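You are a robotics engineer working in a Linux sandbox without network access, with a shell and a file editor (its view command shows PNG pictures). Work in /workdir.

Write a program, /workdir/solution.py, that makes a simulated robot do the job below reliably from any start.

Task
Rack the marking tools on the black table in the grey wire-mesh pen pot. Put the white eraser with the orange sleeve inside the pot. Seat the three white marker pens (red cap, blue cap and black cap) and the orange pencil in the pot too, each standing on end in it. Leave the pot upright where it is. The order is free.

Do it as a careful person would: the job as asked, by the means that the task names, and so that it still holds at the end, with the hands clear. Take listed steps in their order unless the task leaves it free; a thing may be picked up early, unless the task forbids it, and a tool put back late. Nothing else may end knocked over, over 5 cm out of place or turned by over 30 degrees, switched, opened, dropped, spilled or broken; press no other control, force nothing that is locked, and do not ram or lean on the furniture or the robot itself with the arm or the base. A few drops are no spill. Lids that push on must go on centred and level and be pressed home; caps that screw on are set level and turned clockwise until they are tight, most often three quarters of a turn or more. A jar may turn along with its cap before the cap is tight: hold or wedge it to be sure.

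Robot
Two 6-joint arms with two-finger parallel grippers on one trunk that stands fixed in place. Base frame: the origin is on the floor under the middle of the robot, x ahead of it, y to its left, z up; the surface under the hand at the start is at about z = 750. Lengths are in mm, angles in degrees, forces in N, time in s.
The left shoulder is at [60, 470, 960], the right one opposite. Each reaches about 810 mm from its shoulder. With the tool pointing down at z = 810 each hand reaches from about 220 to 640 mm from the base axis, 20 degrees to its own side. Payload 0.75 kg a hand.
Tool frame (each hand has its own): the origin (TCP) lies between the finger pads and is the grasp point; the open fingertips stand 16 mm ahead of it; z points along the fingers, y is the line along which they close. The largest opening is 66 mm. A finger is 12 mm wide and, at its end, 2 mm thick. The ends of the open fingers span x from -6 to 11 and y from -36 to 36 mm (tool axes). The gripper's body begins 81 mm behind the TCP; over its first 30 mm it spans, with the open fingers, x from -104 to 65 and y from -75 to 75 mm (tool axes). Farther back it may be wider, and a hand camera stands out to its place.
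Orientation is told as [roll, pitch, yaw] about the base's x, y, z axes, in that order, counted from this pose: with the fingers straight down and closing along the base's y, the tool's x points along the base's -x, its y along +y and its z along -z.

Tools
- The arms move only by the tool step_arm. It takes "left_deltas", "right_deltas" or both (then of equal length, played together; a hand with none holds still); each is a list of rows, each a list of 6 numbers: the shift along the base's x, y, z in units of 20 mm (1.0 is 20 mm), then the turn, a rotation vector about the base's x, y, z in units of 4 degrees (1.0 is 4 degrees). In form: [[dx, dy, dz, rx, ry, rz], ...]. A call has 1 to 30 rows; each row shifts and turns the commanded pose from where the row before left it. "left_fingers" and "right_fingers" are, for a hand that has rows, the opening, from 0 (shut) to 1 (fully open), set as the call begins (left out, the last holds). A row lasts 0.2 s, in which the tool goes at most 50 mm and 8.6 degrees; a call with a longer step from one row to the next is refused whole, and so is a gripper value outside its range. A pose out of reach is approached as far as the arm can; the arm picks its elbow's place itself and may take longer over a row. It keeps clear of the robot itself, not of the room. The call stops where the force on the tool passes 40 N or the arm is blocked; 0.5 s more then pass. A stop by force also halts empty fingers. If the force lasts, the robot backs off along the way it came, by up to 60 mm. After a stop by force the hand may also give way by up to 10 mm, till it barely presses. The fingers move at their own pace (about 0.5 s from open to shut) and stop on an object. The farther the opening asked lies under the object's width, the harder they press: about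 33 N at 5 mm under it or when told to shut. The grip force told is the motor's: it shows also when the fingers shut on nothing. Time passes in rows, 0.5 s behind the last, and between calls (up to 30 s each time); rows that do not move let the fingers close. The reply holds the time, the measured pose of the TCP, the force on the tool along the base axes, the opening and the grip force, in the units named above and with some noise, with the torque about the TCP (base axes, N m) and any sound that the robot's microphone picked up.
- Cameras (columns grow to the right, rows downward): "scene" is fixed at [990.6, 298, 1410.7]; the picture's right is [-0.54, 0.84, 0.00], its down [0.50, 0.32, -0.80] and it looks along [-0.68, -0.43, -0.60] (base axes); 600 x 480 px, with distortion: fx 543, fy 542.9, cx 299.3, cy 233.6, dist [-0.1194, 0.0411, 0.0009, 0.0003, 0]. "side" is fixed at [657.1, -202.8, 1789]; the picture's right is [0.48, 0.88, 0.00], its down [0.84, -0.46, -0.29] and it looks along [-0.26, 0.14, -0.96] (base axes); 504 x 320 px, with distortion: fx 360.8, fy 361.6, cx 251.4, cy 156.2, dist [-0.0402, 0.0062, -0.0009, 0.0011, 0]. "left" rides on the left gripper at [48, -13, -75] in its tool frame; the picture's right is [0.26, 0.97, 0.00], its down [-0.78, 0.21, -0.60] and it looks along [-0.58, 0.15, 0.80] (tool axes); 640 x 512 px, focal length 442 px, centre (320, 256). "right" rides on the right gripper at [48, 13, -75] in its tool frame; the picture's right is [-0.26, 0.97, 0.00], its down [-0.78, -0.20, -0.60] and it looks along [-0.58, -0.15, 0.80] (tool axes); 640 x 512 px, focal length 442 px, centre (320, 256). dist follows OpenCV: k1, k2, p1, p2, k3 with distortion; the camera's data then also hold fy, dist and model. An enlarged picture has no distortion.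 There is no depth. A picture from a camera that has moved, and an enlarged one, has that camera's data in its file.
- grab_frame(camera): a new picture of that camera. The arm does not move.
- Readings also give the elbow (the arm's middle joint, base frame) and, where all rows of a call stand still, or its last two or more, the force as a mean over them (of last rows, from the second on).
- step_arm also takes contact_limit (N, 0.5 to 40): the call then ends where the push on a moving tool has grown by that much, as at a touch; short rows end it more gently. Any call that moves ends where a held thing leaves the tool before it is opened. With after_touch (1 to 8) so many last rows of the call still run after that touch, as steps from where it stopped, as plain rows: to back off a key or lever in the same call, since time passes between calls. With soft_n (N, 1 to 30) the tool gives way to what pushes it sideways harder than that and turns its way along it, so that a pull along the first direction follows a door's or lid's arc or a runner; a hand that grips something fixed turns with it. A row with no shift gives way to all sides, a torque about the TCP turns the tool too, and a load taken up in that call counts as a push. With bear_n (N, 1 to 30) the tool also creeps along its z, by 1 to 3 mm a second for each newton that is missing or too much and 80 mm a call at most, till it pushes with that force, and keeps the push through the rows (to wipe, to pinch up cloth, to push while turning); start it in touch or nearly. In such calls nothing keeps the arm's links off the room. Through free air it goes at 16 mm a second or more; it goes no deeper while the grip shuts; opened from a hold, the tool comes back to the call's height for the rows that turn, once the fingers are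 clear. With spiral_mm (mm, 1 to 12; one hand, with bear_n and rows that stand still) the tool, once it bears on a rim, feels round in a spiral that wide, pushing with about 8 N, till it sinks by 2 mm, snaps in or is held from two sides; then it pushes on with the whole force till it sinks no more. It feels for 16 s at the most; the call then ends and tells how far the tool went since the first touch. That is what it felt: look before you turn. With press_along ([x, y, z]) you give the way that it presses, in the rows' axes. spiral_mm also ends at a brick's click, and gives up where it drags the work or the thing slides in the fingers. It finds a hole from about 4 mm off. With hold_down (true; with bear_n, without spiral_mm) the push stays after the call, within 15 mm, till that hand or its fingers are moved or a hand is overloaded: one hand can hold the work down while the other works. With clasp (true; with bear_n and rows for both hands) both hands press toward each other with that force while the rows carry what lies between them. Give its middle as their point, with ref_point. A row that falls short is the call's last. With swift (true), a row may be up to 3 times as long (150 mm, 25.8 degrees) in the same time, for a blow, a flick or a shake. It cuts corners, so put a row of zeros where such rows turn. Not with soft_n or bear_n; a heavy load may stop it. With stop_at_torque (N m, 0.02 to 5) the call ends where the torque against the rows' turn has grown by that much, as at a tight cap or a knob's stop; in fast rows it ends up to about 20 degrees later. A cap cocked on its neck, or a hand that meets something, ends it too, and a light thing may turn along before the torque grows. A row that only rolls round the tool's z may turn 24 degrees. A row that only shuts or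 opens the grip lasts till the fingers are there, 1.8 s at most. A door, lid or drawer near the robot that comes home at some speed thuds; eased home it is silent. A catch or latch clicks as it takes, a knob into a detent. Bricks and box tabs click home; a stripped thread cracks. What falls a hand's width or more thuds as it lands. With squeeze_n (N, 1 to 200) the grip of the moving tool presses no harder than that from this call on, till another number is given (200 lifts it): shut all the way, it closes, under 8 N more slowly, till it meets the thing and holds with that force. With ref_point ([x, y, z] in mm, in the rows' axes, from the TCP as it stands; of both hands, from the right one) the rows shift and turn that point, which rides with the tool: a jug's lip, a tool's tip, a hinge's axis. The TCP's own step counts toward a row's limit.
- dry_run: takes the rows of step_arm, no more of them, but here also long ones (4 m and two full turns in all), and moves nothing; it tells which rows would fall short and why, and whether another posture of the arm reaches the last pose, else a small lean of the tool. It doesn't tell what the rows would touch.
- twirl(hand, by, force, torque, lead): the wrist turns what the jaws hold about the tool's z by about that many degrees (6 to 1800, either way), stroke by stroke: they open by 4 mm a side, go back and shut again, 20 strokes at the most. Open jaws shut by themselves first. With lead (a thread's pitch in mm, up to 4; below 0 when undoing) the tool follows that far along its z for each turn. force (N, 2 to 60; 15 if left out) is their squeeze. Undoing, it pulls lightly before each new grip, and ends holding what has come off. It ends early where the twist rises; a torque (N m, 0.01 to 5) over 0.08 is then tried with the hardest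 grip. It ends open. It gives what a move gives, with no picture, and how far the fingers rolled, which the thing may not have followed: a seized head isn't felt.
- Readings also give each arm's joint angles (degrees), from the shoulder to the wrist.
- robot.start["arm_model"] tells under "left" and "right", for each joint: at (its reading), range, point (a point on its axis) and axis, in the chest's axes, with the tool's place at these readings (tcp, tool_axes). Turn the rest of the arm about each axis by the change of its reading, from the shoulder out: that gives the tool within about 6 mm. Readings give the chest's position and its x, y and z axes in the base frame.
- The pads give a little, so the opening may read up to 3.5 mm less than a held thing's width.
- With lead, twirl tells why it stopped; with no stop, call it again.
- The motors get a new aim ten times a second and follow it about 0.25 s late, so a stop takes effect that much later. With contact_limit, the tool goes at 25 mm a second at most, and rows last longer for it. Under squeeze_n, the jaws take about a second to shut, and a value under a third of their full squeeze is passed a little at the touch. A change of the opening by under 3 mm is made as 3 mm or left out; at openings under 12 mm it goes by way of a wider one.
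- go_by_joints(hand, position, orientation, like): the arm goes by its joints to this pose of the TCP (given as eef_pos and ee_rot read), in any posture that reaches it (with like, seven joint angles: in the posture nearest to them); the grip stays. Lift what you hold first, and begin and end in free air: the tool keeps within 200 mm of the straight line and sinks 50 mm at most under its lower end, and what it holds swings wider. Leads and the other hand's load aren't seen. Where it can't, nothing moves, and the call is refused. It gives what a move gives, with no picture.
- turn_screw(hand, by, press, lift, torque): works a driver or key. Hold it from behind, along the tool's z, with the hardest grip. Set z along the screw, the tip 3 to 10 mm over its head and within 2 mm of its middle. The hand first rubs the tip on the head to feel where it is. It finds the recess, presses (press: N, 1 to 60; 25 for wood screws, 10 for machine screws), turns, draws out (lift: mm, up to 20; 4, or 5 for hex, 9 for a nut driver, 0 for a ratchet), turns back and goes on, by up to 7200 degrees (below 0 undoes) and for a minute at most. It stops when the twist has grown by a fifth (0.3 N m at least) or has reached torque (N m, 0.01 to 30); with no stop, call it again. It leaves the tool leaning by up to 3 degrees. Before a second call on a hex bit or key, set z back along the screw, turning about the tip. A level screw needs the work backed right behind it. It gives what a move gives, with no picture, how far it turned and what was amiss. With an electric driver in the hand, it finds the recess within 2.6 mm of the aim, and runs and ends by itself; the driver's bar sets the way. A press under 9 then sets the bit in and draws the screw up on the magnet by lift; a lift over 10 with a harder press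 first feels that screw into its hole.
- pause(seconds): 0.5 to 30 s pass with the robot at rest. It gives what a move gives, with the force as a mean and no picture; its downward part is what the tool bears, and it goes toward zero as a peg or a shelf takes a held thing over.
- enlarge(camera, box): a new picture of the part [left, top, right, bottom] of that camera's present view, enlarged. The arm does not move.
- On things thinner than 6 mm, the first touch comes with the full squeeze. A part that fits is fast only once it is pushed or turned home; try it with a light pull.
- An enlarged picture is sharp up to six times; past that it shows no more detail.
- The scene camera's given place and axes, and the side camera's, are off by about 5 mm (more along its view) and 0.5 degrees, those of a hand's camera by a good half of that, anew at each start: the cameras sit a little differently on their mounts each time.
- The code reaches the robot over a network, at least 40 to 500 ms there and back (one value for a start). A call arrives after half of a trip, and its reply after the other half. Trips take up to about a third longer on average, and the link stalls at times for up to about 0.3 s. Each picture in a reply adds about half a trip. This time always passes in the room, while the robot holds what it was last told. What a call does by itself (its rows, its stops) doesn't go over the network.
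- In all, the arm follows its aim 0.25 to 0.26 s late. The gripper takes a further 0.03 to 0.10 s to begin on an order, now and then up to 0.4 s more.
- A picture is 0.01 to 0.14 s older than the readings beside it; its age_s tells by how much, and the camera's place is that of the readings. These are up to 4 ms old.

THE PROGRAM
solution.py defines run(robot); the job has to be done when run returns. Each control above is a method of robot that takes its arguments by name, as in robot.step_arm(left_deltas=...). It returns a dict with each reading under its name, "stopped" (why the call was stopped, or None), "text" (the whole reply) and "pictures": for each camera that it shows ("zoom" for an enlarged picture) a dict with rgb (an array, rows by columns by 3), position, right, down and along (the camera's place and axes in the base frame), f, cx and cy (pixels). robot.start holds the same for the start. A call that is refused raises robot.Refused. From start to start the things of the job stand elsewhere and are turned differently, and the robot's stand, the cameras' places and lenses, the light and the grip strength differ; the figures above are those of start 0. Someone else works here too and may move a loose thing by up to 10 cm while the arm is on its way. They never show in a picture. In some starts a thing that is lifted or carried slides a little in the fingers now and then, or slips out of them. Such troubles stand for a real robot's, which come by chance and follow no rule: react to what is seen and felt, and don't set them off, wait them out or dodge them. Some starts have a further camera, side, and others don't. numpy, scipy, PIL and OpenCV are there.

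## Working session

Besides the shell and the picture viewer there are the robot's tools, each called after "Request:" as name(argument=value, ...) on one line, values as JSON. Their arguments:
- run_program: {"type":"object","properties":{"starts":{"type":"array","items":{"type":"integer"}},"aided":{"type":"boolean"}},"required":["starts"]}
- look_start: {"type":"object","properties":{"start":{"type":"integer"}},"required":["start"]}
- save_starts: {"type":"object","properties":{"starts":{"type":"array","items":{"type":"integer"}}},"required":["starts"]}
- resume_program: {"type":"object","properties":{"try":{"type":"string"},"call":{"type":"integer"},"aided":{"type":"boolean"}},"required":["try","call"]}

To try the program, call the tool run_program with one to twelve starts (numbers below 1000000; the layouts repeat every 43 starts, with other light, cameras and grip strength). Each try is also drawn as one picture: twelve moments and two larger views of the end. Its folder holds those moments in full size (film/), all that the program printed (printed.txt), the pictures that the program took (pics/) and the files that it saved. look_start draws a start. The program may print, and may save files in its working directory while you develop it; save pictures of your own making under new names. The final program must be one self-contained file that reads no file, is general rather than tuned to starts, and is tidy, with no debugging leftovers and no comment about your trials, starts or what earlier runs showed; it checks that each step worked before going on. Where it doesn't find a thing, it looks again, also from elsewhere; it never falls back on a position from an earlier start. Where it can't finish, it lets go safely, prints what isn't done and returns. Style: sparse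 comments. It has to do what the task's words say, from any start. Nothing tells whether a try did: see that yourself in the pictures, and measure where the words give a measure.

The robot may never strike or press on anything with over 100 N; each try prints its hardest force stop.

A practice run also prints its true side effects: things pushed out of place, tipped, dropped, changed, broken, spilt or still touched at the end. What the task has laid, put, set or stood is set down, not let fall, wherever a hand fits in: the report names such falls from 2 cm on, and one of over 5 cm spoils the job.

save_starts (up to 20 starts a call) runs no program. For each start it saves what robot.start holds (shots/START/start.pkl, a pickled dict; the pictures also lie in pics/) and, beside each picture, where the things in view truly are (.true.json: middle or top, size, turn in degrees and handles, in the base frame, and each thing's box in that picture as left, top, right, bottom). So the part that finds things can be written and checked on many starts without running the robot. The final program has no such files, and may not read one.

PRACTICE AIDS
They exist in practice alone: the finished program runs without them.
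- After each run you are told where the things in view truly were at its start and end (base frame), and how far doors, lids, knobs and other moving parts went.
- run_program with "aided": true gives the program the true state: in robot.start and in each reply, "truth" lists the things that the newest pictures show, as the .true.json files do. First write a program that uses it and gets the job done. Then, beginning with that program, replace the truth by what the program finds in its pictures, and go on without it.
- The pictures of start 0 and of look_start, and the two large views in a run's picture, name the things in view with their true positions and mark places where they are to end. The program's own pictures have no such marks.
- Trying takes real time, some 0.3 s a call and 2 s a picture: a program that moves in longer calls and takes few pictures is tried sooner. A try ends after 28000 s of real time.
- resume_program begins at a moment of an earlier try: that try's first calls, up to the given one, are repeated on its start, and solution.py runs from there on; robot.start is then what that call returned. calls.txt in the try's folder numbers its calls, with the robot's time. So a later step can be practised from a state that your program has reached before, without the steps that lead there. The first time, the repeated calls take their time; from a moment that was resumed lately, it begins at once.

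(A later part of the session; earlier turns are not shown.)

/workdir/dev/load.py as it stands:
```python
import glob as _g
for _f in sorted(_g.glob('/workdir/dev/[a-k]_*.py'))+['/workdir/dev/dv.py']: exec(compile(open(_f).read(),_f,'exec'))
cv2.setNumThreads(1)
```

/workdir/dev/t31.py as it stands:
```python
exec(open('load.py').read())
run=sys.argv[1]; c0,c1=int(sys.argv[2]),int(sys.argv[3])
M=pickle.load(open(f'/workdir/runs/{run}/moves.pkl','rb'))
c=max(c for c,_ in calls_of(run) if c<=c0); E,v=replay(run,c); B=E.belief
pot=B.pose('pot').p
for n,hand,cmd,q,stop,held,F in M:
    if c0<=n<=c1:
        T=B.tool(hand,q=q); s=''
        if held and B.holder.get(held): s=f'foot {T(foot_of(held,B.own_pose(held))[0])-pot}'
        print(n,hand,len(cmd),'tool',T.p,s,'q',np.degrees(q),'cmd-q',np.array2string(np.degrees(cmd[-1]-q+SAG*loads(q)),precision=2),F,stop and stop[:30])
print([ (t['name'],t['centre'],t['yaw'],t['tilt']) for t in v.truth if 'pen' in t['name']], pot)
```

```bash
cd /workdir/dev && awk '/^\[66\]/,/^\[153\]/' /workdir/runs/023_start228257/dbg.txt | cut -c1-170; python3 t31.py 023_start228257 72 96; tail -4 /workdir/runs/023_start228257/dbg.txt
```

```text
[66] grip 0 -> 20.7 tool [570.4 207.2 768.4] lowest 751.2
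[67] go [570. 207. 788.] miss 3.7 off [-2.5 -0.3 -4.4] w 20.7 F [10.2, -2.9, -8.3]
[68] go [569. 207. 827.] miss 1.8 off [ 0.4  0.5 -2.7] w 20.7 F [0.5, -0.8, -9.2]
[69] pursue n=316 score 0.35 era[-1.8 -1.1 -0.8] az91 el1 (T yaw-89 tilt1 z805) moved [-0.1 -0.2 -2.7] 0deg le:0.35/0.6 sc:0.00/0.0
[69] t=150 left: era[-1.7 -1.2 -0.9] az91 el1 (T yaw-89 tilt1 z805) m0.37
[70] t=150 scene: blu[-3.  -3.1  0. ] m0.46; red[-3.  -2.2 -0.1] m0.52
[72] travel left [-16.  38.  84. -60.  47. -83.] err 0.7
[73] pursue n=316 score 0.54 era[-2.1 -1.7 18.8] az106 el70 (T yaw41 tilt90 z809) moved [ 0.1 -0.9 19.9] 20deg le:0.54/0.7 sc:0.00/0.0
[73] t=164 left: era[-2.3 -1.8 18.9] az106 el70 (T yaw41 tilt90 z809) m0.54; pot[-2.2 -0.3 -0.1] m0.58
[74] t=164 scene: blu[-3. -3.  0.] m0.35
[75] travel left [ -24.   38.   78.  -24.   43. -130.] err 0.4
[76] pursue n=406 score 0.63 era[-3.3 -0.3 -4.5] az-61 el69 (T yaw118 tilt70 z791) moved [ -4.    7.  -21.6] 22deg le:0.63/0.6 sc:0.00/0.0
[76] t=169 left: era[-3.1 -0.3 -2.3] az-61 el70 (T yaw118 tilt70 z791) m0.46
[77] t=169 scene: blu[-3.1 -3.   0. ] m0.32; pot[-2.2 -0.2 -0.1] m0.30
[78] travel left [-12.  56.  48. -45.  93. -68.] err 0.3
[79] pursue n=271 score 0.56 era[-3.7 -1.4 17.5] az60 el69 (T yaw-71 tilt90 z811) moved [-0.6 -1.  19.7] 20deg le:0.56/0.7 sc:0.00/0.0
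[79] t=176 left: era[-3.8 -1.4 17.4] az60 el69 (T yaw-71 tilt90 z811) m0.56
[80] t=176 scene: blu[-3.1 -2.8  0. ] m0.65; pot[-2.3 -0.2 -0.1] m0.96; red[-3.1 -2.  -0.1] m0.65
[81] travel left [-18.  50.  55. -28.  82. -73.] err 0.6
[82] pursue n=406 score 0.44 era[-7.1 -5.9 15.5] az26 el89 (T yaw60 tilt70 z792) moved [-0.   0.1  0.1] 0deg le:0.51/0.7 sc:-0.00/0.1
[82] t=181 left: blu[-3.2 -2.8  0. ] m0.81; era[-7.1 -6.6 16.7] az21 el89 (T yaw60 tilt70 z792) m0.51; red[-3.3 -2.  -0.1] m0.89
[83] t=181 scene: blu[-3.1 -2.6 -0. ] m0.71; red[-3.3 -1.8 -0.1] m0.77
lower stand cost 1.1 foot [540. 210. 750.] top [540. 210. 812.] az -120
[84] go [546. 220. 846.] miss 1.6 off [-1.1 -0.9 -0.7] w 20.7 F [4.3, -1.1, 4.9]
[88] go [546. 220. 839.] miss 0.6 off [0.4 0.3 0.3] w 20.7 F [27.3, -9.3, -5.2]
[93] go [546. 220. 806.] miss 4.2 off [ 0.9 -2.5  4.2] w 20.7 F [21.5, -7.9, 10.6]
[94] go [546. 220. 793.] miss 11.0 off [ 0.3 -5.9 15.2] w 21.1 F [-1.2, -1.0, 22.0]
[95] grip 27 -> 27.0 tool [546.1 213.5 808. ] lowest 792.2
lay eraser [540.4 203.8 794.8]
[96] go [546. 213. 833.] miss 4.9 off [ 0.2  3.  -6.9] w 27.0 F [5.1, -2.8, -7.4]
[97] go [546. 220. 854.] miss 5.6 off [-1.   1.  -9.3] w 27.0 F [2.0, 0.5, -7.3]
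===== eraser
plan left cost 0.0 pot slant -8 tool [541. 204. 819.] az -30 cpu 35
[98] travel left [-29.  21.  90.  -1.  59.   1.] err 3.4
[99] pursue n=225 score 0.14 era[-12.8   8.1  25.2] az-118 el90 (T yaw60 tilt0 z750) moved [-14.3   2.2   0.2] 0deg le:0.14/1.0
lay eraser [537.9 199.2 755.8]
[99] t=209 left: era[-1.2  1.2 -0. ] m0.72; red[-3.4 -1.9 -0.1] m0.91
plan left cost 0.2 stand slant 55 tool [550. 221. 768.] az -119 cpu 39
[100] travel left [-18.  47.  50. -10.  85. 101.] err 4.8
[101] t=218 left: bla[-1.6 -0.7  0. ] m0.46; blu[-3.  -2.6 -0.1] m0.72; era[-1.6  1.5  0. ] m0.30; pen[-1.4 -1.9  0.7] m0.52; pot[-2.1  0.  -0.1] m0.57
[102] travel left [-15.  55.  53. -35.  83. 111.] err 3.5
[105] go [549. 221. 828.] miss 5.3 off [ 1.4  3.9 -4.6] w 37.7 F [27.6, -7.1, -5.4]
[106] t=225 left: bla[-1.7 -0.5  0. ] m0.42; era[-1.7  1.4  0.1] m0.75; pot[-2.2  0.1 -0.2] m0.75
[111] go [549. 221. 786.] miss 5.1 off [3.6 2.6 3.9] w 37.7 F [14.4, -4.6, -8.0]
[112] t=232 left: bla[-1.6 -0.4  0.1] m0.28; era[-1.7  1.5  0.2] m0.48; pot[-2.2  0.1 -0.2] m0.24
[115] go [549. 221. 778.] miss 7.3 off [5.4 1.  7.9] w 37.7 F [28.2, -7.8, -6.4]
[120] touch 4.6 Fz -8.2
[121] grip 0 -> 20.7 tool [554.5 220.4 773. ] lowest 755.1
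[122] go [555. 220. 793.] miss 5.2 off [3.8 0.6 5.9] w 20.7 F [21.6, -5.4, -8.1]
[123] go [549. 221. 828.] miss 7.3 off [5.6 1.  7.7] w 20.7 F [22.7, -6.4, -5.9]
[124] pursue n=316 score 0.82 era[-3.8 -3.6 -7.8] az60 el27 (T yaw59 tilt0 z813) moved [ -3.6  -6.5 -13.1] 27deg le:0.82/0.6 sc:0.00/0.0
[124] t=252 left: era[-3.7 -3.1 -7.8] az60 el27 (T yaw59 tilt0 z813) m0.83; pot[-2.2  0.1 -0.2] m0.62
[125] t=252 scene: blu[-2.9 -2.4 -0.1] m0.74; red[-3.4 -1.6 -0.1] m0.81
[127] travel left [-18.  48.  53. -28.  85. -74.] err 5.1
[128] pursue n=226 score 0.68 era[-2.8  0.7  0.9] az-129 el65 (T yaw-129 tilt65 z824) moved [2.5 4.8 7.1] 26deg le:0.70/0.6 sc:0.63/0.2
[128] t=266 left: blu[-2.9 -2.4 -0.1] m0.95; era[-3.1  0.6  0.2] az-129 el65 (T yaw-129 tilt65 z824) m0.70; red[-3.4 -1.6 -0.1] m0.91
[129] t=266 scene: blu[-2.9 -2.3 -0.1] m0.73; red[-3.4 -1.5 -0.1] m0.82
[130] travel left [ -9.  48.  68. -57.  80. -65.] err 3.9
[131] pursue n=271 score 0.50 era[-2.1  0.1 -0. ] az143 el86 (T yaw156 tilt91 z816) moved [-0.  -0.   0.4] 0deg le:0.51/0.6 sc:0.50/0.2
[131] t=272 left: era[-2.1  0.2  0.2] az144 el86 (T yaw156 tilt91 z816) m0.51; pen[-1.4 -1.5  0.7] m0.70; pot[-2.   0.2 -0.2] m0.35
[132] t=272 scene: blu[-2.9 -2.3 -0.2] m0.76; pot[-2.1  0.2 -0.2] m0.97
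lower stand cost 1.1 foot [540. 210. 750.] top [540. 210. 812.] az -105
[137] go [545. 227. 862.] miss 6.4 off [ 1.  -2.7  2.4] w 20.7 F [-16.4, 2.3, 2.8]
something is in the way of the eraser
!!!!! RECOVER 137
[139] go [545. 227. 870.] miss 3.3 off [ 0.2 -2.5 -3.1] w 20.7 F [-15.1, 2.7, 0.5]
===== eraser
[141] pursue n=271 score 0.46 era[-2.2  0.7  0.4] az126 el88 (T yaw157 tilt90 z806) moved [0.1 0.1 0.4] 0deg le:0.47/0.6 sc:0.42/0.1
[141] t=285 left: era[-2.2  0.6  0.1] az126 el88 (T yaw157 tilt90 z806) m0.46; pen[-1.5 -1.5  0.8] m0.76; pot[-1.6  0.5 -0.3] m0.33
[142] t=285 scene: blu[-2.8 -2.2 -0.2] m0.77; pot[-2.2  0.4 -0.4] m0.97
[145] travel left [-37.  19. 124. 110.  31.  43.] err 3.3
[146] pursue n=271 score 0.62 era[-1.8 -0.6  0.5] az-108 el88 (T yaw-90 tilt90 z809) moved [-0.5  0.   0.3] 0deg le:0.65/0.6 sc:0.59/0.7
[146] t=305 left: blu[-2.7 -2.2 -0.2] m0.77; era[-2.6  0.2  1. ] az-107 el87 (T yaw-90 tilt90 z809) m0.69; red[-3.3 -1.7 -0.1] m0.90
[147] t=305 scene: blu[-2.6 -2.2 -0.2] m0.73; era[-2.2  0.2  0.8] az-99 el87 (T yaw-90 tilt90 z809) m0.63; pot[-2.   0.4 -0.3] m0.97; red[-3.2 -1.7 -0.1] m0.86
lower stand cost 1.5 foot [510. 270. 750.] top [510. 270. 812.] az 0
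[152] go [492. 270. 862.] miss 7.0 off [0.2 4.9 2.2] w 20.7 F [7.1, -6.4, -8.5]
something is in the way of the eraser
!!!!! RECOVER 152
[154] go [492. 270. 870.] miss 5.3 off [-0.3  5.  -0. ] w 20.7 F [2.2, -3.1, -10.1]
===== eraser
[156] pursue n=271 score 0.65 era[-2.5 -0.3  0.2] az-100 el88 (T yaw-93 tilt90 z809) moved [ 0.1 -0.1 -0.1] 0deg le:0.67/0.6 sc:0.64/0.7
[156] t=317 left: blu[-2.6 -2.2 -0.2] m0.78; era[-2.9  0.1  0.4] az-113 el89 (T yaw-93 tilt90 z809) m0.71; red[-3.2 -1.7 -0.1] m0.90
[157] t=317 scene: blu[-2.5 -2.1 -0.2] m0.74; era[-2.6 -0.   0.5] az-104 el88 (T yaw-93 tilt90 z809) m0.64; pot[-2.   0.4 -0.4] m0.97; red[-3.1 -1.7 -0.1] m0.86
[160] travel left [-14.  17. 129. -80.  54. -42.] err 3.0
[161] pursue n=271 score 0.64 era[ -1.7 -16.8   1.9] az96 el59 (T yaw-149 tilt89 z805) moved [  0.7 -16.3   3. ] 31deg le:0.74/0.8 sc:0.00/0.1
[161] t=336 left: blu[-2.5 -2.2 -0.2] m0.86; era[ -1.5 -16.5   2. ] az95 el59 (T yaw-149 tilt89 z805) m0.75; pen[-1.2 -1.4  0.8] m0.58; pot[-1.9  0.2 -0.4] m-0.07
[162] t=336 scene: bla[-1.5 -0.7  0.1] m0.67; pen[-1.2 -1.4  0.8] m0.66; pot[-1.9  0.1 -0.4] m0.57
[163] travel left [-28.   9. 120. -33.  44. -97.] err 4.3
[164] pursue n=226 score 0.79 era[ -1.9 -15.9  -6.5] az164 el86 (T yaw-95 tilt59 z817) moved [-0.1  0.6  0.6] 1deg le:0.79/0.7 sc:0.00/0.0
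[164] t=343 left: blu[-2.5 -2.3 -0.2] m0.78; era[ -1.4 -15.4  -5.9] az164 el86 (T yaw-95 tilt59 z817) m0.79
[165] t=343 scene: blu[-2.5 -2.3 -0.2] m0.77; pot[-2.   0.1 -0.4] m0.66
lower stand cost 1.1 foot [360. 210. 750.] top [360. 210. 812.] az -90
[170] go [360. 225. 872.] miss 9.7 off [ 5.2  3.6 -1.4] w 20.7 F [-10.8, 5.9, 0.0]
something is in the way of the eraser
!!!!! RECOVER 170
[172] go [360. 225. 880.] miss 6.1 off [ 4.6  3.1 -2.6] w 20.7 F [0.5, 1.0, -9.3]
===== eraser
[174] pursue n=226 score 0.80 era[ -1.4 -15.1  -5.2] az-179 el87 (T yaw-94 tilt58 z814) moved [ 0.  -0.   0.4] 0deg le:0.80/0.7 sc:0.00/0.0
[174] t=356 left: blu[-2.5 -2.3 -0.2] m0.76; era[ -1.3 -15.   -5.2] az-180 el87 (T yaw-94 tilt58 z814) m0.80
[175] t=356 scene: blu[-2.5 -2.2 -0.2] m0.77; pot[-2.2  0.1 -0.4] m0.64
[176] travel left [ -45.   43.   62.  -24.   64. -112.] err 4.3
[177] pursue n=226 score 0.75 era[-2.2 -0.4  0.2] az-107 el58 (T yaw-108 tilt57 z810) moved [ 3.2 14.8  3.4] 32deg le:0.76/0.6 sc:0.74/0.7
[177] t=364 left: era[-2.   0.4 -0. ] az-108 el58 (T yaw-108 tilt57 z810) m0.76; pen[-1.4 -1.5  0.8] m0.76; pot[-2.1 -0.1 -0.5] m0.03
[178] t=364 scene: bla[-1.6 -1.4  0.1] m0.41; era[-2.1  0.3  0.8] az-108 el58 (T yaw-108 tilt57 z810) m0.72; pen[-1.3 -1.5  0.8] m0.90; pot[-2.   0.  -0.5] m0.49
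[181] travel left [-69.  43.  79.  66.  57.  72.] err 4.1
[182] pursue n=271 score 0.59 era[-1.6 -1.3  2.1] az-139 el88 (T yaw-121 tilt92 z807) moved [-0.2  0.2  0.2] 0deg le:0.68/0.6 sc:0.50/0.8
[182] t=383 left: era[-1.5 -1.4  2.1] az-137 el87 (T yaw-121 tilt92 z807) m0.68
[183] t=383 scene: bla[-1.5 -2.   0.1] m0.47; era[-1.8 -0.9 -0.5] az-127 el88 (T yaw-121 tilt92 z807) m0.54; pen[-1.2 -1.7  0.8] m0.94; pot[-2.  -0.1 -0.5] m0.65
lower stand cost 1.5 foot [420.  -0. 750.] top [420.   0. 812.] az 0
[188] go [402.  -0. 863.] miss 7.8 off [ 5.6 -1.   3.1] w 20.7 F [6.4, -19.1, -6.4]
something is in the way of the eraser
!!!!! RECOVER 188
[190] go [402.  -0. 871.] miss 6.7 off [ 6.1 -0.1  3.7] w 20.7 F [5.9, -19.4, -7.5]
===== eraser
[192] pursue n=271 score 0.58 era[-1.5 -0.9  0. ] az-154 el88 (T yaw-135 tilt92 z813) moved [-0.1  0.   0.2] 0deg le:0.59/0.6 sc:0.57/0.8
[192] t=396 left: era[-1.8 -0.9  0.7] az-154 el88 (T yaw-135 tilt92 z813) m0.62
lay black marker [318.  -96.8 759.1]
[193] t=396 scene: bla[15.1 -5.   0. ] m0.47; era[-1.7 -0.8 -0.1] az-148 el88 (T yaw-135 tilt92 z813) m0.56; pen[-1.2 -1.7  0.8] m0.94; pot[-2.  -0.  -0.5] m0.66
[196] travel left [-18.  49.  67. -64.  61. -77.] err 4.0
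[197] pursue n=271 score 0.53 era[ -1.1 -15.1   1.2] az96 el60 (T yaw-179 tilt90 z812) moved [  0.6 -15.1   2.5] 30deg le:0.61/0.7 sc:-0.07/0.1
[197] t=416 left: era[ -0.9 -14.7   1.8] az97 el60 (T yaw-179 tilt90 z812) m0.60
[198] t=416 scene: 
[199] travel left [ -25.   41.   65.  -24.   58. -120.] err 4.9
[200] pursue n=226 score 0.79 era[  1.7 -13.   -5.3] az-180 el87 (T yaw-80 tilt61 z819) moved [-0.1  0.1  0.6] 0deg le:0.79/0.7 sc:0.00/0.0
[200] t=423 left: era[  1.7 -13.4  -4.6] az179 el87 (T yaw-80 tilt61 z819) m0.79; pot[-2.   0.1 -0.4] m0.43
[201] t=423 scene: pot[-1.9  0.  -0.4] m0.45
lower stand cost 2.1 foot [570. 150. 750.] top [570. 150. 812.] az -75
[206] go [566. 164. 872.] miss 9.0 off [ 4.7  3.5 -4.7] w 20.7 F [-15.4, 6.3, 0.3]
something is in the way of the eraser
!!!!! RECOVER 206
[208] go [566. 164. 880.] miss 7.9 off [  3.5   3.2 -10.1] w 20.7 F [-16.6, 7.0, -1.1]
===== eraser
[210] pursue n=226 score 0.81 era[  2.2 -13.8  -5.1] az177 el88 (T yaw-77 tilt60 z805) moved [0.  0.  0.3] 0deg le:0.81/0.7 sc:0.00/0.0
[210] t=436 left: era[  2.2 -13.8  -5. ] az177 el88 (T yaw-77 tilt60 z805) m0.81
[211] t=436 scene: pot[-1.9 -0.1 -0.4] m0.42
[212] travel left [-11.  45.  59. -27.  79. -80.] err 3.0
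[213] pursue n=226 score 0.78 era[ -6.8 -12.8  12.9] az93 el85 (T yaw-107 tilt61 z811) moved [-0.6 -0.1 18.6] 4deg le:0.78/0.7 sc:0.00/0.0
[213] t=442 left: blu[-2.7 -2.4 -0.2] m0.74; era[ -7.1 -13.4  13.5] az92 el84 (T yaw-107 tilt61 z811) m0.78; red[-3.3 -1.8 -0.2] m0.64
[214] t=442 scene: blu[-2.7 -2.4 -0.2] m0.78; red[-3.3 -1.8 -0.2] m0.87
[215] travel left [-12.  45.  60. -23.  76. -82.] err 3.0
[216] pursue n=361 score 0.83 era[ -7.2 -13.7  31.9] az135 el88 (T yaw-107 tilt56 z794) moved [-0.5  0.8 19.3] 0deg le:0.83/0.6 sc:0.00/0.0
[216] t=447 left: era[ -7.2 -13.6  32.6] az139 el88 (T yaw-107 tilt56 z794) m0.85; red[-3.3 -1.8 -0.2] m0.56
[217] t=447 scene: blu[-2.7 -2.4 -0.2] m0.78; red[-3.3 -1.8 -0.2] m0.87
[218] travel left [-12.  47.  61. -23.  74. -81.] err 2.7
[219] pursue n=406 score 0.85 era[ -7.6 -14.1  33.3] az139 el89 (T yaw-106 tilt56 z773) moved [-0.   0.   0.2] 0deg le:0.85/0.6 sc:0.00/0.0
[219] t=452 left: era[ -7.6 -14.1  33.4] az140 el89 (T yaw-106 tilt56 z773) m0.85; red[-3.3 -1.7 -0.2] m0.84
[220] t=452 scene: blu[-2.6 -2.4 -0.2] m0.78; red[-3.2 -1.7 -0.2] m0.87
lower stand cost 1.7 foot [570. 270. 750.] top [570. 270. 812.] az -105
[225] go [574. 283. 834.] miss 4.4 off [ 0.2  1.3 -6.9] w 20.7 F [5.7, -1.4, -6.6]
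[230] go [574. 283. 827.] miss 6.0 off [-1.2  1.4 -9.5] w 20.7 F [-15.7, 3.0, -1.0]
[235] go [574. 283. 794.] miss 5.3 off [-1.  -0.2 -8.8] w 20.7 F [-13.2, 2.2, 1.5]
[236] go [574. 283. 780.] miss 2.9 off [ 0.5 -2.  -3.2] w 20.7 F [-19.6, 4.1, 7.1]
[237] grip 27 -> 27.0 tool [573.9 281.1 776.7] lowest 760.4
lay eraser [570.5 268.  776.4]
[238] go [574. 281. 802.] miss 5.1 off [ 0.8  0.  -8.4] w 27.0 F [9.6, -1.7, -8.4]
[239] go [574. 283. 842.] miss 5.5 off [-0.6  2.3 -8.3] w 27.0 F [-0.6, -0.8, -8.1]
===== eraser
plan left cost 0.0 pot slant -8 tool [571. 268. 819.] az -15 cpu 87
[240] travel left [-23.  21.  90.   1.  59.  -9.] err 2.5
lay red marker [596.6 330.8 759.7]
[241] pursue n=225 score 0.05 era[ -9.5 -25.1  24.9] az-32 el90 (T yaw-106 tilt0 z750) moved [ 0.   2.  -0.1] 0deg le:0.05/1.0
lay eraser [577.4 294.7 755.3]
[241] t=490 left: era[-2.8 -0.3 -0. ] m0.82; red[-3.1 -1.1  1. ] az-18 el0 (T yaw162 tilt54 z744) m0.93
plan left cost 0.2 stand slant 55 tool [571. 271. 768.] az 75 cpu 92
[242] travel left [ -30.   48.   48.    9.   86. -105.] err 3.3
[243] t=501 left: blu[-2.6 -2.4 -0.2] m0.78; era[-3.3 -0.8 -0. ] m0.77; red[-3.5 -1.7  1. ] az162 el0 (T yaw162 tilt54 z744) m0.92
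[244] travel left [ -33.   56.   50.   33.   85. -114.] err 2.9
[245] go [570. 270. 828.] miss 4.1 off [ 0.9  0.  -6.6] w 37.7 F [-4.9, 3.0, 1.2]
[246] t=504 left: era[-3.3 -0.6  0. ] m0.78; red[-3.4 -1.5  1. ] az162 el0 (T yaw162 tilt54 z744) m0.90
[251] go [570. 271. 786.] miss 4.4 off [-0.9  0.2 -7.2] w 37.7 F [-20.3, 13.5, 3.6]
[252] t=511 left: era[-3.3 -0.6  0.1] m0.70; red[-3.4 -1.5  0.9] az162 el0 (T yaw162 tilt54 z744) m0.73
[257] go [570. 271. 778.] miss 5.8 off [-2.5 -1.  -8.5] w 37.7 F [-21.2, 14.0, 5.4]
[261] touch 1.4 Fz 11.4
[262] grip 0 -> 21.1 tool [568.5 269.3 769.1] lowest 751.4
[263] go [568. 269. 789.] miss 6.3 off [-2.7  0.7 -9.4] w 21.1 F [18.3, -12.2, -9.1]
[264] go [570. 270. 828.] miss 4.8 off [-1.5  0.1 -7.7] w 21.1 F [-2.6, 1.7, -7.3]
[265] pursue n=316 score 0.69 era[-2.7 -0.9 -0.2] moved [ 1.7  1.5 -1.8] 2deg le:0.61/0.6 sc:0.76/0.9
[265] t=532 left: era[-2.7  1.2 -1.1] m0.64; red[-3.4 -1.4  0.9] az162 el0 (T yaw162 tilt54 z744) m0.92
[266] t=532 scene: blu[-2.6 -2.4 -0.2] m0.78; era[-2.7 -0.7 -0.2] m0.77; pot[-1.9 -0.3 -0.5] m0.41; red[-3.  -1.   0.9] az162 el0 (T yaw162 tilt54 z744) m0.88
[267] travel left [ -6.  31. 102. -85.  43. -61.] err 6.0
< truncated lines 181-719 >
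...iss 5.8 off [ 4.7 -3.   0.2] w 15.5 F [-0.3, 1.9, -9.6]
[871] pursue n=288 score 0.71 blu[-1.6  1.2 -0. ] az-166 el0 (T yaw14 tilt3 z809) moved [-0.  -0.2  0.6] 1deg le:0.71/0.6 sc:0.70/0.8
[871] t=1545 left: blu[-1.5  1.5 -0.8] az-166 el1 (T yaw14 tilt3 z809) m0.73
[872] t=1545 scene: blu[-1.6  1.2 -0.3] az-166 el1 (T yaw14 tilt3 z809) m0.69; pot[-0.4 -0.7 -0.8] m0.49
[874] travel left [-21.  44.  72. -18.  90. 148.] err 3.0
[875] pursue n=288 score 0.71 blu[-0.9 -1.6  0.1] az13 el1 (T yaw-167 tilt5 z802) moved [0.4 0.4 0.9] 0deg le:0.69/0.6 sc:0.72/0.8
[875] t=1559 left: blu[-1.6 -2.1 -1.2] az13 el1 (T yaw-167 tilt5 z802) m0.70
[876] t=1559 scene: blu[-0.9 -2.3 -0.6] az14 el1 (T yaw-167 tilt5 z802) m0.72; pen[-0.2 -1.3  0.9] m0.60
lower lay cost 4.8 foot [324.7 222.7 759. ] top [455.3 257.3 759. ] az -165
[881] go [450. 256. 822.] miss 7.1 off [ 1.   4.4 -2. ] w 15.5 F [7.1, -3.5, -6.5]
something is in the way of the blue marker
!!!!! RECOVER 881
[883] go [450. 256. 830.] miss 5.5 off [ 0.2  4.8 -3.3] w 15.5 F [11.0, -5.4, -7.9]
[885] go [450. 261. 772.] miss 5.1 off [2.8 3.9 1.5] w 15.5 F [-10.9, 4.9, 7.2]
[886] grip 26 -> 25.5 tool [452.8 264.6 773.5] lowest 755.0
[887] go [450. 261. 828.] miss 5.3 off [ 2.8  4.1 -1.1] w 25.5 F [4.2, -2.4, -7.1]
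===== black marker
plan right cost 0.1 pot slant 58 tool [359. -97. 768.] az 173 cpu 212
[889] travel left [ 55. -25. 128.   0.  77.  -0.] err 4.3
[890] travel right [60.  8. 90. -0. 71. -0.] err 0.3
[891] t=1596 right: pen[ 0.4 -1.   0.9] m0.85; pot[ 1.   0.1 -0.7] m0.59
[892] travel right [ 39.  36.  66.  22.  75. -84.] err 0.4
[893] t=1601 right: pen[-0.2 -1.1  0.9] m0.78; pot[-0.1 -0.4 -0.8] m0.64
[895] travel right [ 80.  35.  67. -20.  75.  87.] err 0.3
[896] t=1609 right: bla[-0.2  1.5  0.1] m0.80; pen[-0.3 -1.1  0.9] m0.93; pot[-0.5 -0.1 -0.9] m0.77
[898] travel right [ 79.  26.  77. -40.  68. -95.] err 0.1
[899] t=1620 right: pen[-0.7 -1.   0.9] m0.80; pot[-0.7 -0.2 -0.9] m0.44
[902] travel right [40. 26. 77. 42. 67. 98.] err 0.3
[903] t=1635 right: bla[-0.7  1.5  0. ] m0.77; pen[-0.7 -1.1  0.9] m0.82; pot[-0.7 -0.2 -1. ] m0.34
[906] travel right [  46.   34.   72.    9.   80. -127.] err 0.6
[907] t=1650 right: bla[-0.4  1.5  0. ] m0.70; pen[-0.5 -1.1  0.9] m0.76
[908] travel right [  41.   49.   64.   24.   90. -135.] err 0.3
[909] go [358. -97. 828.] miss 1.0 off [ 0.8  0.2 -0.9] w 34.0 F [15.0, 13.6, -4.4]
[910] t=1653 right: bla[-0.7  1.5  0. ] m0.68; pen[-0.7 -1.   0.9] m0.75
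[911] go [358. -97. 786.] miss 0.5 off [-0.1 -0.5  0.1] w 34.0 F [1.7, 1.7, 5.3]
[912] t=1655 right: bla[-0.9  1.6  0. ] m0.60; pen[-0.8 -1.   0.9] m0.82
[913] go [358. -97. 778.] miss 0.6 off [ 0.1 -0.6  0.4] w 34.0 F [3.0, 3.3, 4.5]
[918] touch 1.9 Fz 8.4
[919] grip 0 -> 19.2 tool [358.8 -98.  769.6] lowest 751.8
[920] go [359. -98. 790.] miss 3.9 off [-2.  -1.3 -5.2] w 19.2 F [16.8, 15.0, -8.9]
[921] go [358. -97. 828.] miss 3.0 off [-1.2 -1.3 -4. ] w 19.2 F [-1.3, -1.8, -9.1]
[922] pursue n=361 score 0.71 bla[-1.1  1.5 -0.6] az174 el1 (T yaw-6 tilt1 z804) moved [ 0.1 -1.  -2.6] 1deg ri:0.68/0.6 sc:0.73/0.9
[922] t=1668 right: bla[-1.2  2.  -1.1] az174 el1 (T yaw-6 tilt1 z804) m0.68; pen[-0.7 -1.1  0.9] m0.62
[923] t=1668 scene: bla[-0.9  1.7 -0.5] az174 el1 (T yaw-6 tilt1 z804) m0.73
[924] travel right [  64.   40.   54.  -44.   42. -121.] err 0.3
[925] pursue n=361 score 0.50 bla[-1.   1.7 -0.8] az-118 el89 (T yaw-146 tilt90 z904) moved [-0.8 -0.5  1.3] 1deg ri:0.41/0.6 sc:0.58/1.0
[925] t=1674 right: pot[-0.8 -0.1 -1. ] m0.55
[926] t=1674 scene: bla[-1.6  1.9 -0.4] az-113 el89 (T yaw-146 tilt90 z904) m0.63; pen[-0.7 -1.   0.9] m0.95; pot[-0.9 -0.5 -0.8] m0.56
[925] pursue n=1 score 0.58 red[-0.1  0.   0.2] az158 el66 (T yaw159 tilt110 z751) moved [-0.4 -0.5 -1.2] 0deg ri:0.73/0.7 sc:0.42/1.0
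lower pot cost 0.1 foot [  2.5 -22.5   0.8] top [  2.5 -22.5 135.8] az 30
[927] go [ 442.  101. 1018.] miss 1.5 off [-0.1 -1.1  1.8] w 19.2 F [-7.4, -14.7, -0.8]
[928] go [442. 101. 986.] miss 0.9 off [ 0.7 -0.1  0.3] w 19.2 F [2.2, 5.0, 6.4]
[929] t=1678 right: pot[-0.9 -0.5 -0.8] m0.53
[930] pursue n=361 score 0.54 bla[-1.2  1.6 -0.3] az83 el89 (T yaw92 tilt90 z863) moved [ 0.4 -0.1 -0.4] 1deg ri:0.52/0.6 sc:0.56/1.0
[930] t=1678 right: bla[-1.6  2.7  0.5] az-57 el88 (T yaw92 tilt90 z863) m0.35; pot[-1.  -0.5 -0.8] m0.56
[931] t=1678 scene: bla[-1.5  2.4  2.2] az-67 el88 (T yaw92 tilt90 z863) m0.49; pen[-0.9 -1.   0.9] m0.95; pot[-0.9 -0.6 -0.7] m0.52
[930] pursue n=1 score 0.54 red[-0.1  0.6  0.7] az159 el66 (T yaw159 tilt110 z751) moved [0.  0.5 0.5] 0deg ri:0.63/0.5 sc:0.47/1.0
[932] go [441. 102. 957.] miss 1.6 off [-0.3  1.3  0.3] w 19.2 F [0.5, 0.2, 4.9]
[933] go [448. 101. 920.] miss 0.7 off [0.4 0.4 0.2] w 19.2 F [1.4, 6.0, 5.6]
[934] t=1683 right: 
[935] pursue n=337 score 0.46 bla[-1.4  2.7  0.2] az92 el89 (T yaw108 tilt89 z796) moved [ 0.1 -0.6 -1.6] 1deg ri:0.32/0.6 sc:0.60/0.8
[935] t=1683 right: bla[-0.2  2.7 -1.9] az103 el87 (T yaw108 tilt89 z796) m0.51
[936] t=1683 scene: bla[-1.3  2.2  0.1] az107 el88 (T yaw108 tilt89 z796) m0.62; pen[-0.8 -1.   0.9] m0.95; pot[-0.9 -0.6 -0.7] m0.53
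[935] pursue n=1 score 0.46 red[-0.2  0.6  0.9] az160 el66 (T yaw159 tilt110 z751) moved [-0.2  0.   0.2] 0deg ri:0.33/0.3 sc:0.52/1.0
[937] go [448.  99. 889.] miss 1.2 off [-0.9  0.4  1.1] w 19.2 F [0.5, 4.9, 4.3]
[938] go [448.  99. 875.] miss 1.7 off [-0.2  0.5  2.7] w 19.2 F [0.6, 5.1, 6.2]
[939] grip 28 -> 28.1 tool [448.5  98.8 874.4] lowest 863.2
[940] go [448.  99. 899.] miss 0.8 off [-0.2 -0.7 -0.4] w 28.1 F [-0.2, -2.1, -9.1]
[941] go [ 442.  101. 1026.] miss 0.5 off [ 0.1 -0.  -0.8] w 28.1 F [-0.3, -1.9, -8.8]
[943] travel right [56. 29. 77.  1. 44.  2.] err 0.5
[944] t=1705 right: pot[-0.4 -0.4 -0.7] m0.46
[945] t=1705 scene: pot[-1.1 -0.5 -0.7] m0.54
[944] pursue n=1 score 0.61 red[-0.2  0.3  0.4] az159 el66 (T yaw159 tilt110 z751) moved [ 0.  -0.2 -0.5] 0deg ri:0.64/0.8 sc:0.58/1.0
[944] pursue n=1 score 0.54 bla[-2.1  1.5  0.1] az4 el90 (T yaw36 tilt90 z754) moved [-1.8  1.  -1.6] 1deg ri:0.49/1.0 sc:0.59/0.7
[944] pursue n=954 score 0.54 bla[-2.1  1.5  0.1] az4 el90 (T yaw36 tilt90 z754) moved [-1.8  1.  -1.6] 1deg ri:0.49/1.0 sc:0.59/0.7
   TRUE pen pot [456.0, 128.0, 799.0] yaw -122.0 tilt 0 [750.0, 848.0]
   TRUE marker pen [-12.   7.  19.] yaw 159.0 tilt 110 [751.0, 885.0]
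   TRUE marker pen [  2. -23.  22.] yaw 36.0 tilt 90 [754.0, 889.0]
===== pencil
plan right cost 0.1 pot slant 43 tool [335.  26. 767.] az 127 cpu 219
[946] travel right [ 55.  44.  56.  11.  78. -72.] err 0.2
[947] t=1712 right: pen[-0.8 -1.   0.9] m0.91
[948] travel right [  46.   49.   70.   55.   65. -106.] err 0.5
[949] go [335.  26. 827.] miss 1.1 off [ 0.6  0.2 -1.4] w 23.3 F [16.7, 17.4, -7.6]
[950] t=1716 right: pen[-0.8 -1.   0.9] m0.91
[951] go [335.  26. 785.] miss 1.8 off [0.9 1.  1.9] w 23.3 F [-6.7, -7.9, 5.5]
[952] t=1718 right: pen[-0.8 -1.   0.9] m0.85
[953] go [335.  26. 777.] miss 0.5 off [-0.4  0.1  0.4] w 23.3 F [0.8, 0.8, 4.2]
[959] touch 1.5 Fz 10.6
[960] grip 0 -> 6.7 tool [336.2  27.5 768.1] lowest 751.3
[961] go [336.  28. 788.] miss 3.2 off [-1.2 -1.  -4.6] w 6.7 F [15.6, 15.7, -11.8]
[962] go [335.  26. 827.] miss 5.4 off [-3.4 -2.4 -5.5] w 6.7 F [5.4, 6.8, -8.7]
[963] pursue n=406 score 0.50 pen[-1.1  0.4  0.6] az127 el1 (T yaw-53 tilt1 z802) moved [-0.1 -1.2 -2.3] 2deg ri:0.22/0.2 sc:0.61/0.8
[963] t=1732 right: 
[964] t=1732 scene: pen[-0.8  1.   1.7] az127 el1 (T yaw-53 tilt1 z802) m0.61; pot[-1.  -0.6 -0.7] m0.60
[966] travel right [  67.   37.   57.  -40.   48. -123.] err 0.4
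[967] pursue n=406 score 0.56 pen[-0.5  0.3  0.8] az-149 el81 (T yaw-150 tilt100 z906) moved [ 1.8 -0.   0.7] 1deg ri:0.50/0.2 sc:0.58/1.0
[967] t=1740 right: 
[968] t=1740 scene: pen[-0.7  1.3  1.6] az-149 el81 (T yaw-150 tilt100 z906) m0.58; pot[-0.9 -0.6 -0.7] m0.56
[967] pursue n=1 score 0.47 red[-0.1  1.   1.2] az159 el66 (T yaw159 tilt110 z751) moved [0.1 0.7 0.8] 0deg ri:0.25/0.1 sc:0.50/1.0
[967] pursue n=1 score 0.55 bla[-2.1  1.9  0.4] az-111 el90 (T yaw36 tilt90 z754) moved [-0.   0.4  0.3] 1deg ri:0.03/0.0 sc:0.58/0.7
lower pot cost 1.3 foot [-12.5  -7.5   0.7] top [-27.9 -16.4 127.4] az 30
[969] go [ 398.   96. 1003.] miss 0.7 off [ 0.   0.6 -0.5] w 6.7 F [0.7, 5.6, 5.7]
[970] go [402.  99. 971.] miss 1.1 off [ 0.3 -0.6  1.7] w 6.7 F [1.1, 5.2, 6.4]
[971] t=1744 right: pot[-0.9 -0.6 -0.6] m0.78
[972] pursue n=406 score 0.55 pen[-0.5  1.   0.4] az-148 el82 (T yaw-151 tilt98 z863) moved [ 0.4 -0.6 -0.1] 0deg ri:0.43/0.2 sc:0.58/1.0
[972] t=1744 right: pot[-0.9 -0.5 -0.6] m0.81
[973] t=1744 scene: pen[-0.7  1.7  1.1] az-149 el82 (T yaw-151 tilt98 z863) m0.58; pot[-0.9 -0.5 -0.6] m0.51
[972] pursue n=1 score 0.53 red[-0.1  0.9  1.3] az159 el66 (T yaw159 tilt110 z751) moved [-0.  -0.   0.1] 0deg ri:0.04/0.0 sc:0.55/1.0
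[972] pursue n=1 score 0.51 bla[-2.2  2.4  1. ] az-127 el90 (T yaw36 tilt90 z754) moved [-0.1  0.5  0.6] 0deg ri:0.15/0.1 sc:0.57/0.7
[974] go [405. 101. 943.] miss 1.2 off [-0.6 -0.2  1.3] w 6.7 F [0.8, 5.3, 5.8]
[975] go [410. 101. 906.] miss 0.5 off [-0.1  0.5 -0. ] w 6.7 F [0.8, 3.6, 5.5]
[976] t=1749 right: pot[-1.  -0.5 -0.5] m0.62
[977] pursue n=406 score 0.53 pen[-1.   0.6  0.4] az-149 el82 (T yaw-153 tilt98 z796) moved [ 0.2 -0.6 -0.7] 0deg ri:0.40/0.2 sc:0.57/0.6
[977] t=1749 right: pot[-1.  -0.5 -0.5] m0.63
[978] t=1749 scene: pen[-1.6  1.   1.4] az-153 el83 (T yaw-153 tilt98 z796) m0.63; pot[-1.  -0.5 -0.5] m0.48
[977] pursue n=1 score 0.53 red[-0.2  0.7  1.1] az160 el66 (T yaw159 tilt110 z751) moved [-0.1 -0.2 -0.2] 0deg ri:0.42/0.2 sc:0.57/1.0
[977] pursue n=1 score 0.50 bla[-2.   1.9  0.8] az-25 el90 (T yaw36 tilt90 z754) moved [ 0.2 -0.4 -0.2] 0deg ri:0.44/0.5 sc:0.55/0.7
[979] go [414. 103. 872.] miss 1.0 off [ 0.5  0.9 -0.4] w 6.7 F [0.7, 5.9, 5.6]
[980] go [415. 104. 859.] miss 2.5 off [0.2 0.6 4. ] w 6.7 F [1.0, 6.3, 7.1]
[981] grip 15 -> 15.5 tool [415.6 104.9 860.5] lowest 848.2
[982] go [413. 103. 885.] miss 1.3 off [-1.1  0.  -1.4] w 15.5 F [6.7, 15.6, -7.4]
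[983] go [ 397.   96. 1011.] miss 1.4 off [ 0.6 -0.9 -1.4] w 15.5 F [0.1, -3.2, -8.8]
[985] travel right [56. 29. 77.  1. 44.  2.] err 0.3
[986] t=1772 right: pot[-0.8 -0.5 -0.6] m0.45
[987] t=1772 scene: pot[-1.1 -0.4 -0.6] m0.49
[986] pursue n=1 score 0.51 red[-0.2  0.6  0.6] az159 el66 (T yaw159 tilt110 z751) moved [-0.1 -0.1 -0.5] 0deg ri:0.49/0.6 sc:0.53/1.0
[986] pursue n=1 score 0.55 bla[-2.1  1.6  0.2] az47 el90 (T yaw36 tilt90 z754) moved [-0.1 -0.3 -0.5] 0deg ri:0.51/1.0 sc:0.59/0.7
[986] pursue n=1 score 0.23 pen[1.  4.1 2.3] az-153 el81 (T yaw-150 tilt100 z754) moved [-2.4  2.8  0.3] 1deg ri:0.54/1.0 sc:-0.09/0.6
[986] pursue n=1760 score 0.41 pen[-1.9 -1.2  1.9] az-152 el81 (T yaw-150 tilt100 z754) moved [-5.3 -2.5 -0.1] 1deg ri:0.43/1.0 sc:0.38/0.7
   TRUE pen pot [456.0, 128.0, 799.0] yaw -122.0 tilt 0 [750.0, 848.0]
   TRUE marker pen [-12.   7.  19.] yaw 159.0 tilt 110 [751.0, 885.0]
   TRUE marker pen [  2. -23.  22.] yaw 36.0 tilt 90 [754.0, 889.0]
   TRUE orange pencil [-24. -13.  19.] yaw -150.0 tilt 100 [754.0, 881.0]
[988] travel right [ -8. -25. 128.   0.  77.  -0.] err 0.5
strays []
Not done: the eraser isn't in the pot.
Not done: the blue marker isn't in the pot.
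cpu 236 calls 989 pictures 264 attempts {'eraser': 14, 'pencil': 1, 'red marker': 11, 'blue marker': 14, 'black marker': 1}
left [-0.  -0.4  0.4  0.6  0.3  0.2] [ 3.  -1.  -0.3] [2.4 1.2 2.1] sd [0.2 0.2 0.2]
right [ 0.4 -0.   0.4 -1.  -0.7 -1.5] [ 0.8 -0.3  1.8] [-1.2 -3.1 -4.5] sd [0.5 0.6 0.6]
scene [1.4 4.2 3.4] [ 0.3 -0.1 -0. ]
72 left 37 tool [565.7 192.6 868.3] foot [114.9  54.4  60.6] q [-16.   37.8  84.  -60.3  46.9 -82.7] cmd-q [-0.02 -1.22  0.4   0.05 -0.12 -0.37] [11.6, -4.2, -7.6] None
75 left 8 tool [564.7 189.6 852. ] foot [106.2  70.4  44. ] q [ -23.6   37.5   78.7  -23.9   42.8 -129.8] cmd-q [-0.    1.13 -0.27 -0.02  0.14  0.14] [-16.3, 7.5, 1.2] None
78 left 14 tool [547.  222.1 869.4] foot [87.4 84.7 61.8] q [-11.9  56.2  48.3 -45.6  92.9 -67.8] cmd-q [ 0.14  1.21 -0.43  0.02  0.29  0.22] [-25.9, 5.3, 1.2] None
81 left 6 tool [544.7 219.7 853.6] foot [ 95.  100.2  45.5] q [-17.6  50.3  54.4 -28.   82.8 -72.8] cmd-q [-0.13 -1.68  0.91  0.35 -0.79  0.1 ] [12.3, -3.1, -5.6] None
84 left 2 tool [544.7 219.2 844.8] foot [95.6 99.7 36.8] q [-17.7  50.4  55.8 -28.   81.  -71.9] cmd-q [-0.01  1.15  0.27  0.31 -0.11  0.24] [4.3, -1.1, 4.9] None
85 left 2 tool [543.8 221.4 834.9] foot [ 94.  102.1  26.9] q [-17.5  51.5  55.8 -28.   80.8 -71.5] cmd-q [ 0.08  0.69  0.37  0.33 -0.67  0.18] [-18.5, 5.8, 2.7] None
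86 left 3 tool [548.8 218.9 840.8] foot [100.2  99.4  32.8] q [-17.6  51.4  54.6 -27.9  80.7 -71.7] cmd-q [-0.09 -1.81  0.93  0.23 -0.74  0.03] [-1.4, 0.7, -6.5] None
87 left 3 tool [547.7 219.7 839. ] foot [ 99.  100.5  31.1] q [-17.6  51.4  55.  -27.6  80.6 -71.7] cmd-q [ 0.08 -1.87  1.51 -0.01 -0.71  0.3 ] [26.7, -8.4, -4.9] None
88 left 2 tool [546.2 220.3 838.8] foot [ 97.2 101.1  30.9] q [-17.6  51.1  55.7 -27.7  80.4 -71.7] cmd-q [ 0.2  -1.63  1.01 -0.25 -0.54  0.39] [27.3, -9.3, -5.2] None
89 left 6 tool [545.9 221.  810.8] foot [ 96.9 101.5   2.8] q [-17.5  53.3  57.1 -28.3  77.2 -69.9] cmd-q [ 0.07  1.43  0.79 -0.1  -0.9   0.39] [-5.7, 1.8, 9.1] None
90 left 3 tool [547.8 219.6 810.8] foot [99.1 99.9  2.9] q [-17.5  53.5  56.6 -28.4  77.1 -69.9] cmd-q [-0.19  1.33  0.51  0.3  -0.87  0.44] [-20.0, 7.2, 8.1] None
91 left 4 tool [547.5 218.3 810.1] foot [99.  98.2  2.1] q [-17.5  53.4  57.1 -28.9  76.5 -69.6] cmd-q [-0.2   1.54  0.83  0.82 -0.32  0.2 ] [-14.1, 4.4, 9.5] None
92 left 4 tool [547.5 217.8 810.1] foot [99.  98.1  2.2] q [-17.7  53.5  56.7 -28.4  76.7 -69.9] cmd-q [-0.02  1.57  0.38  0.51 -0.1   0.14] [1.4, -0.4, 7.9] None
93 left 5 tool [546.8 217.6 809.8] foot [98.  97.5  1.8] q [-17.6  53.5  57.  -28.9  76.7 -69.7] cmd-q [ 0.17  1.67  0.92  1.06 -0.04  0.23] [21.5, -7.9, 10.6] None
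94 left 7 tool [546.1 214.1 807.3] foot [97.5 93.6 -0.7] q [-17.9  53.7  57.2 -29.4  76.  -69.4] cmd-q [ 0.41  2.87  0.85  1.55 -0.98  0.63] [-1.2, -1.0, 22.0] None
95 left 4 tool [546.1 213.6 807.4] foot [97.6 92.8 -0.7] q [-17.8  53.6  57.3 -29.6  75.9 -69.2] cmd-q [ 0.39  2.9   0.73  1.81 -0.85  0.42] [12.7, -3.2, -0.3] None
96 left 8 tool [546.3 216.6 825.6]  q [-17.2  50.4  60.2 -30.9  74.9 -67.5] cmd-q [-0.43  0.11 -3.43  2.32  3.33 -3.09] [5.1, -2.8, -7.4] None
[('pen pot', [456.0, 128.0, 799.0], -123.0, 0), ('marker pen', [597.0, 320.0, 759.0], 161.0, 0), ('marker pen', [389.0, 291.0, 759.0], 161.0, 0), ('marker pen', [303.0, -92.0, 759.0], -7.0, 0), ('orange pencil', [307.0, 65.0, 753.0], -53.0, 0)] [453.8 127.6 749.9]
cpu 236 calls 989 pictures 264 attempts {'eraser': 14, 'pencil': 1, 'red marker': 11, 'blue marker': 14, 'black marker': 1}
left [-0.  -0.4  0.4  0.6  0.3  0.2] [ 3.  -1.  -0.3] [2.4 1.2 2.1] sd [0.2 0.2 0.2]
right [ 0.4 -0.   0.4 -1.  -0.7 -1.5] [ 0.8 -0.3  1.8] [-1.2 -3.1 -4.5] sd [0.5 0.6 0.6]
scene [1.4 4.2 3.4] [ 0.3 -0.1 -0. ]
```

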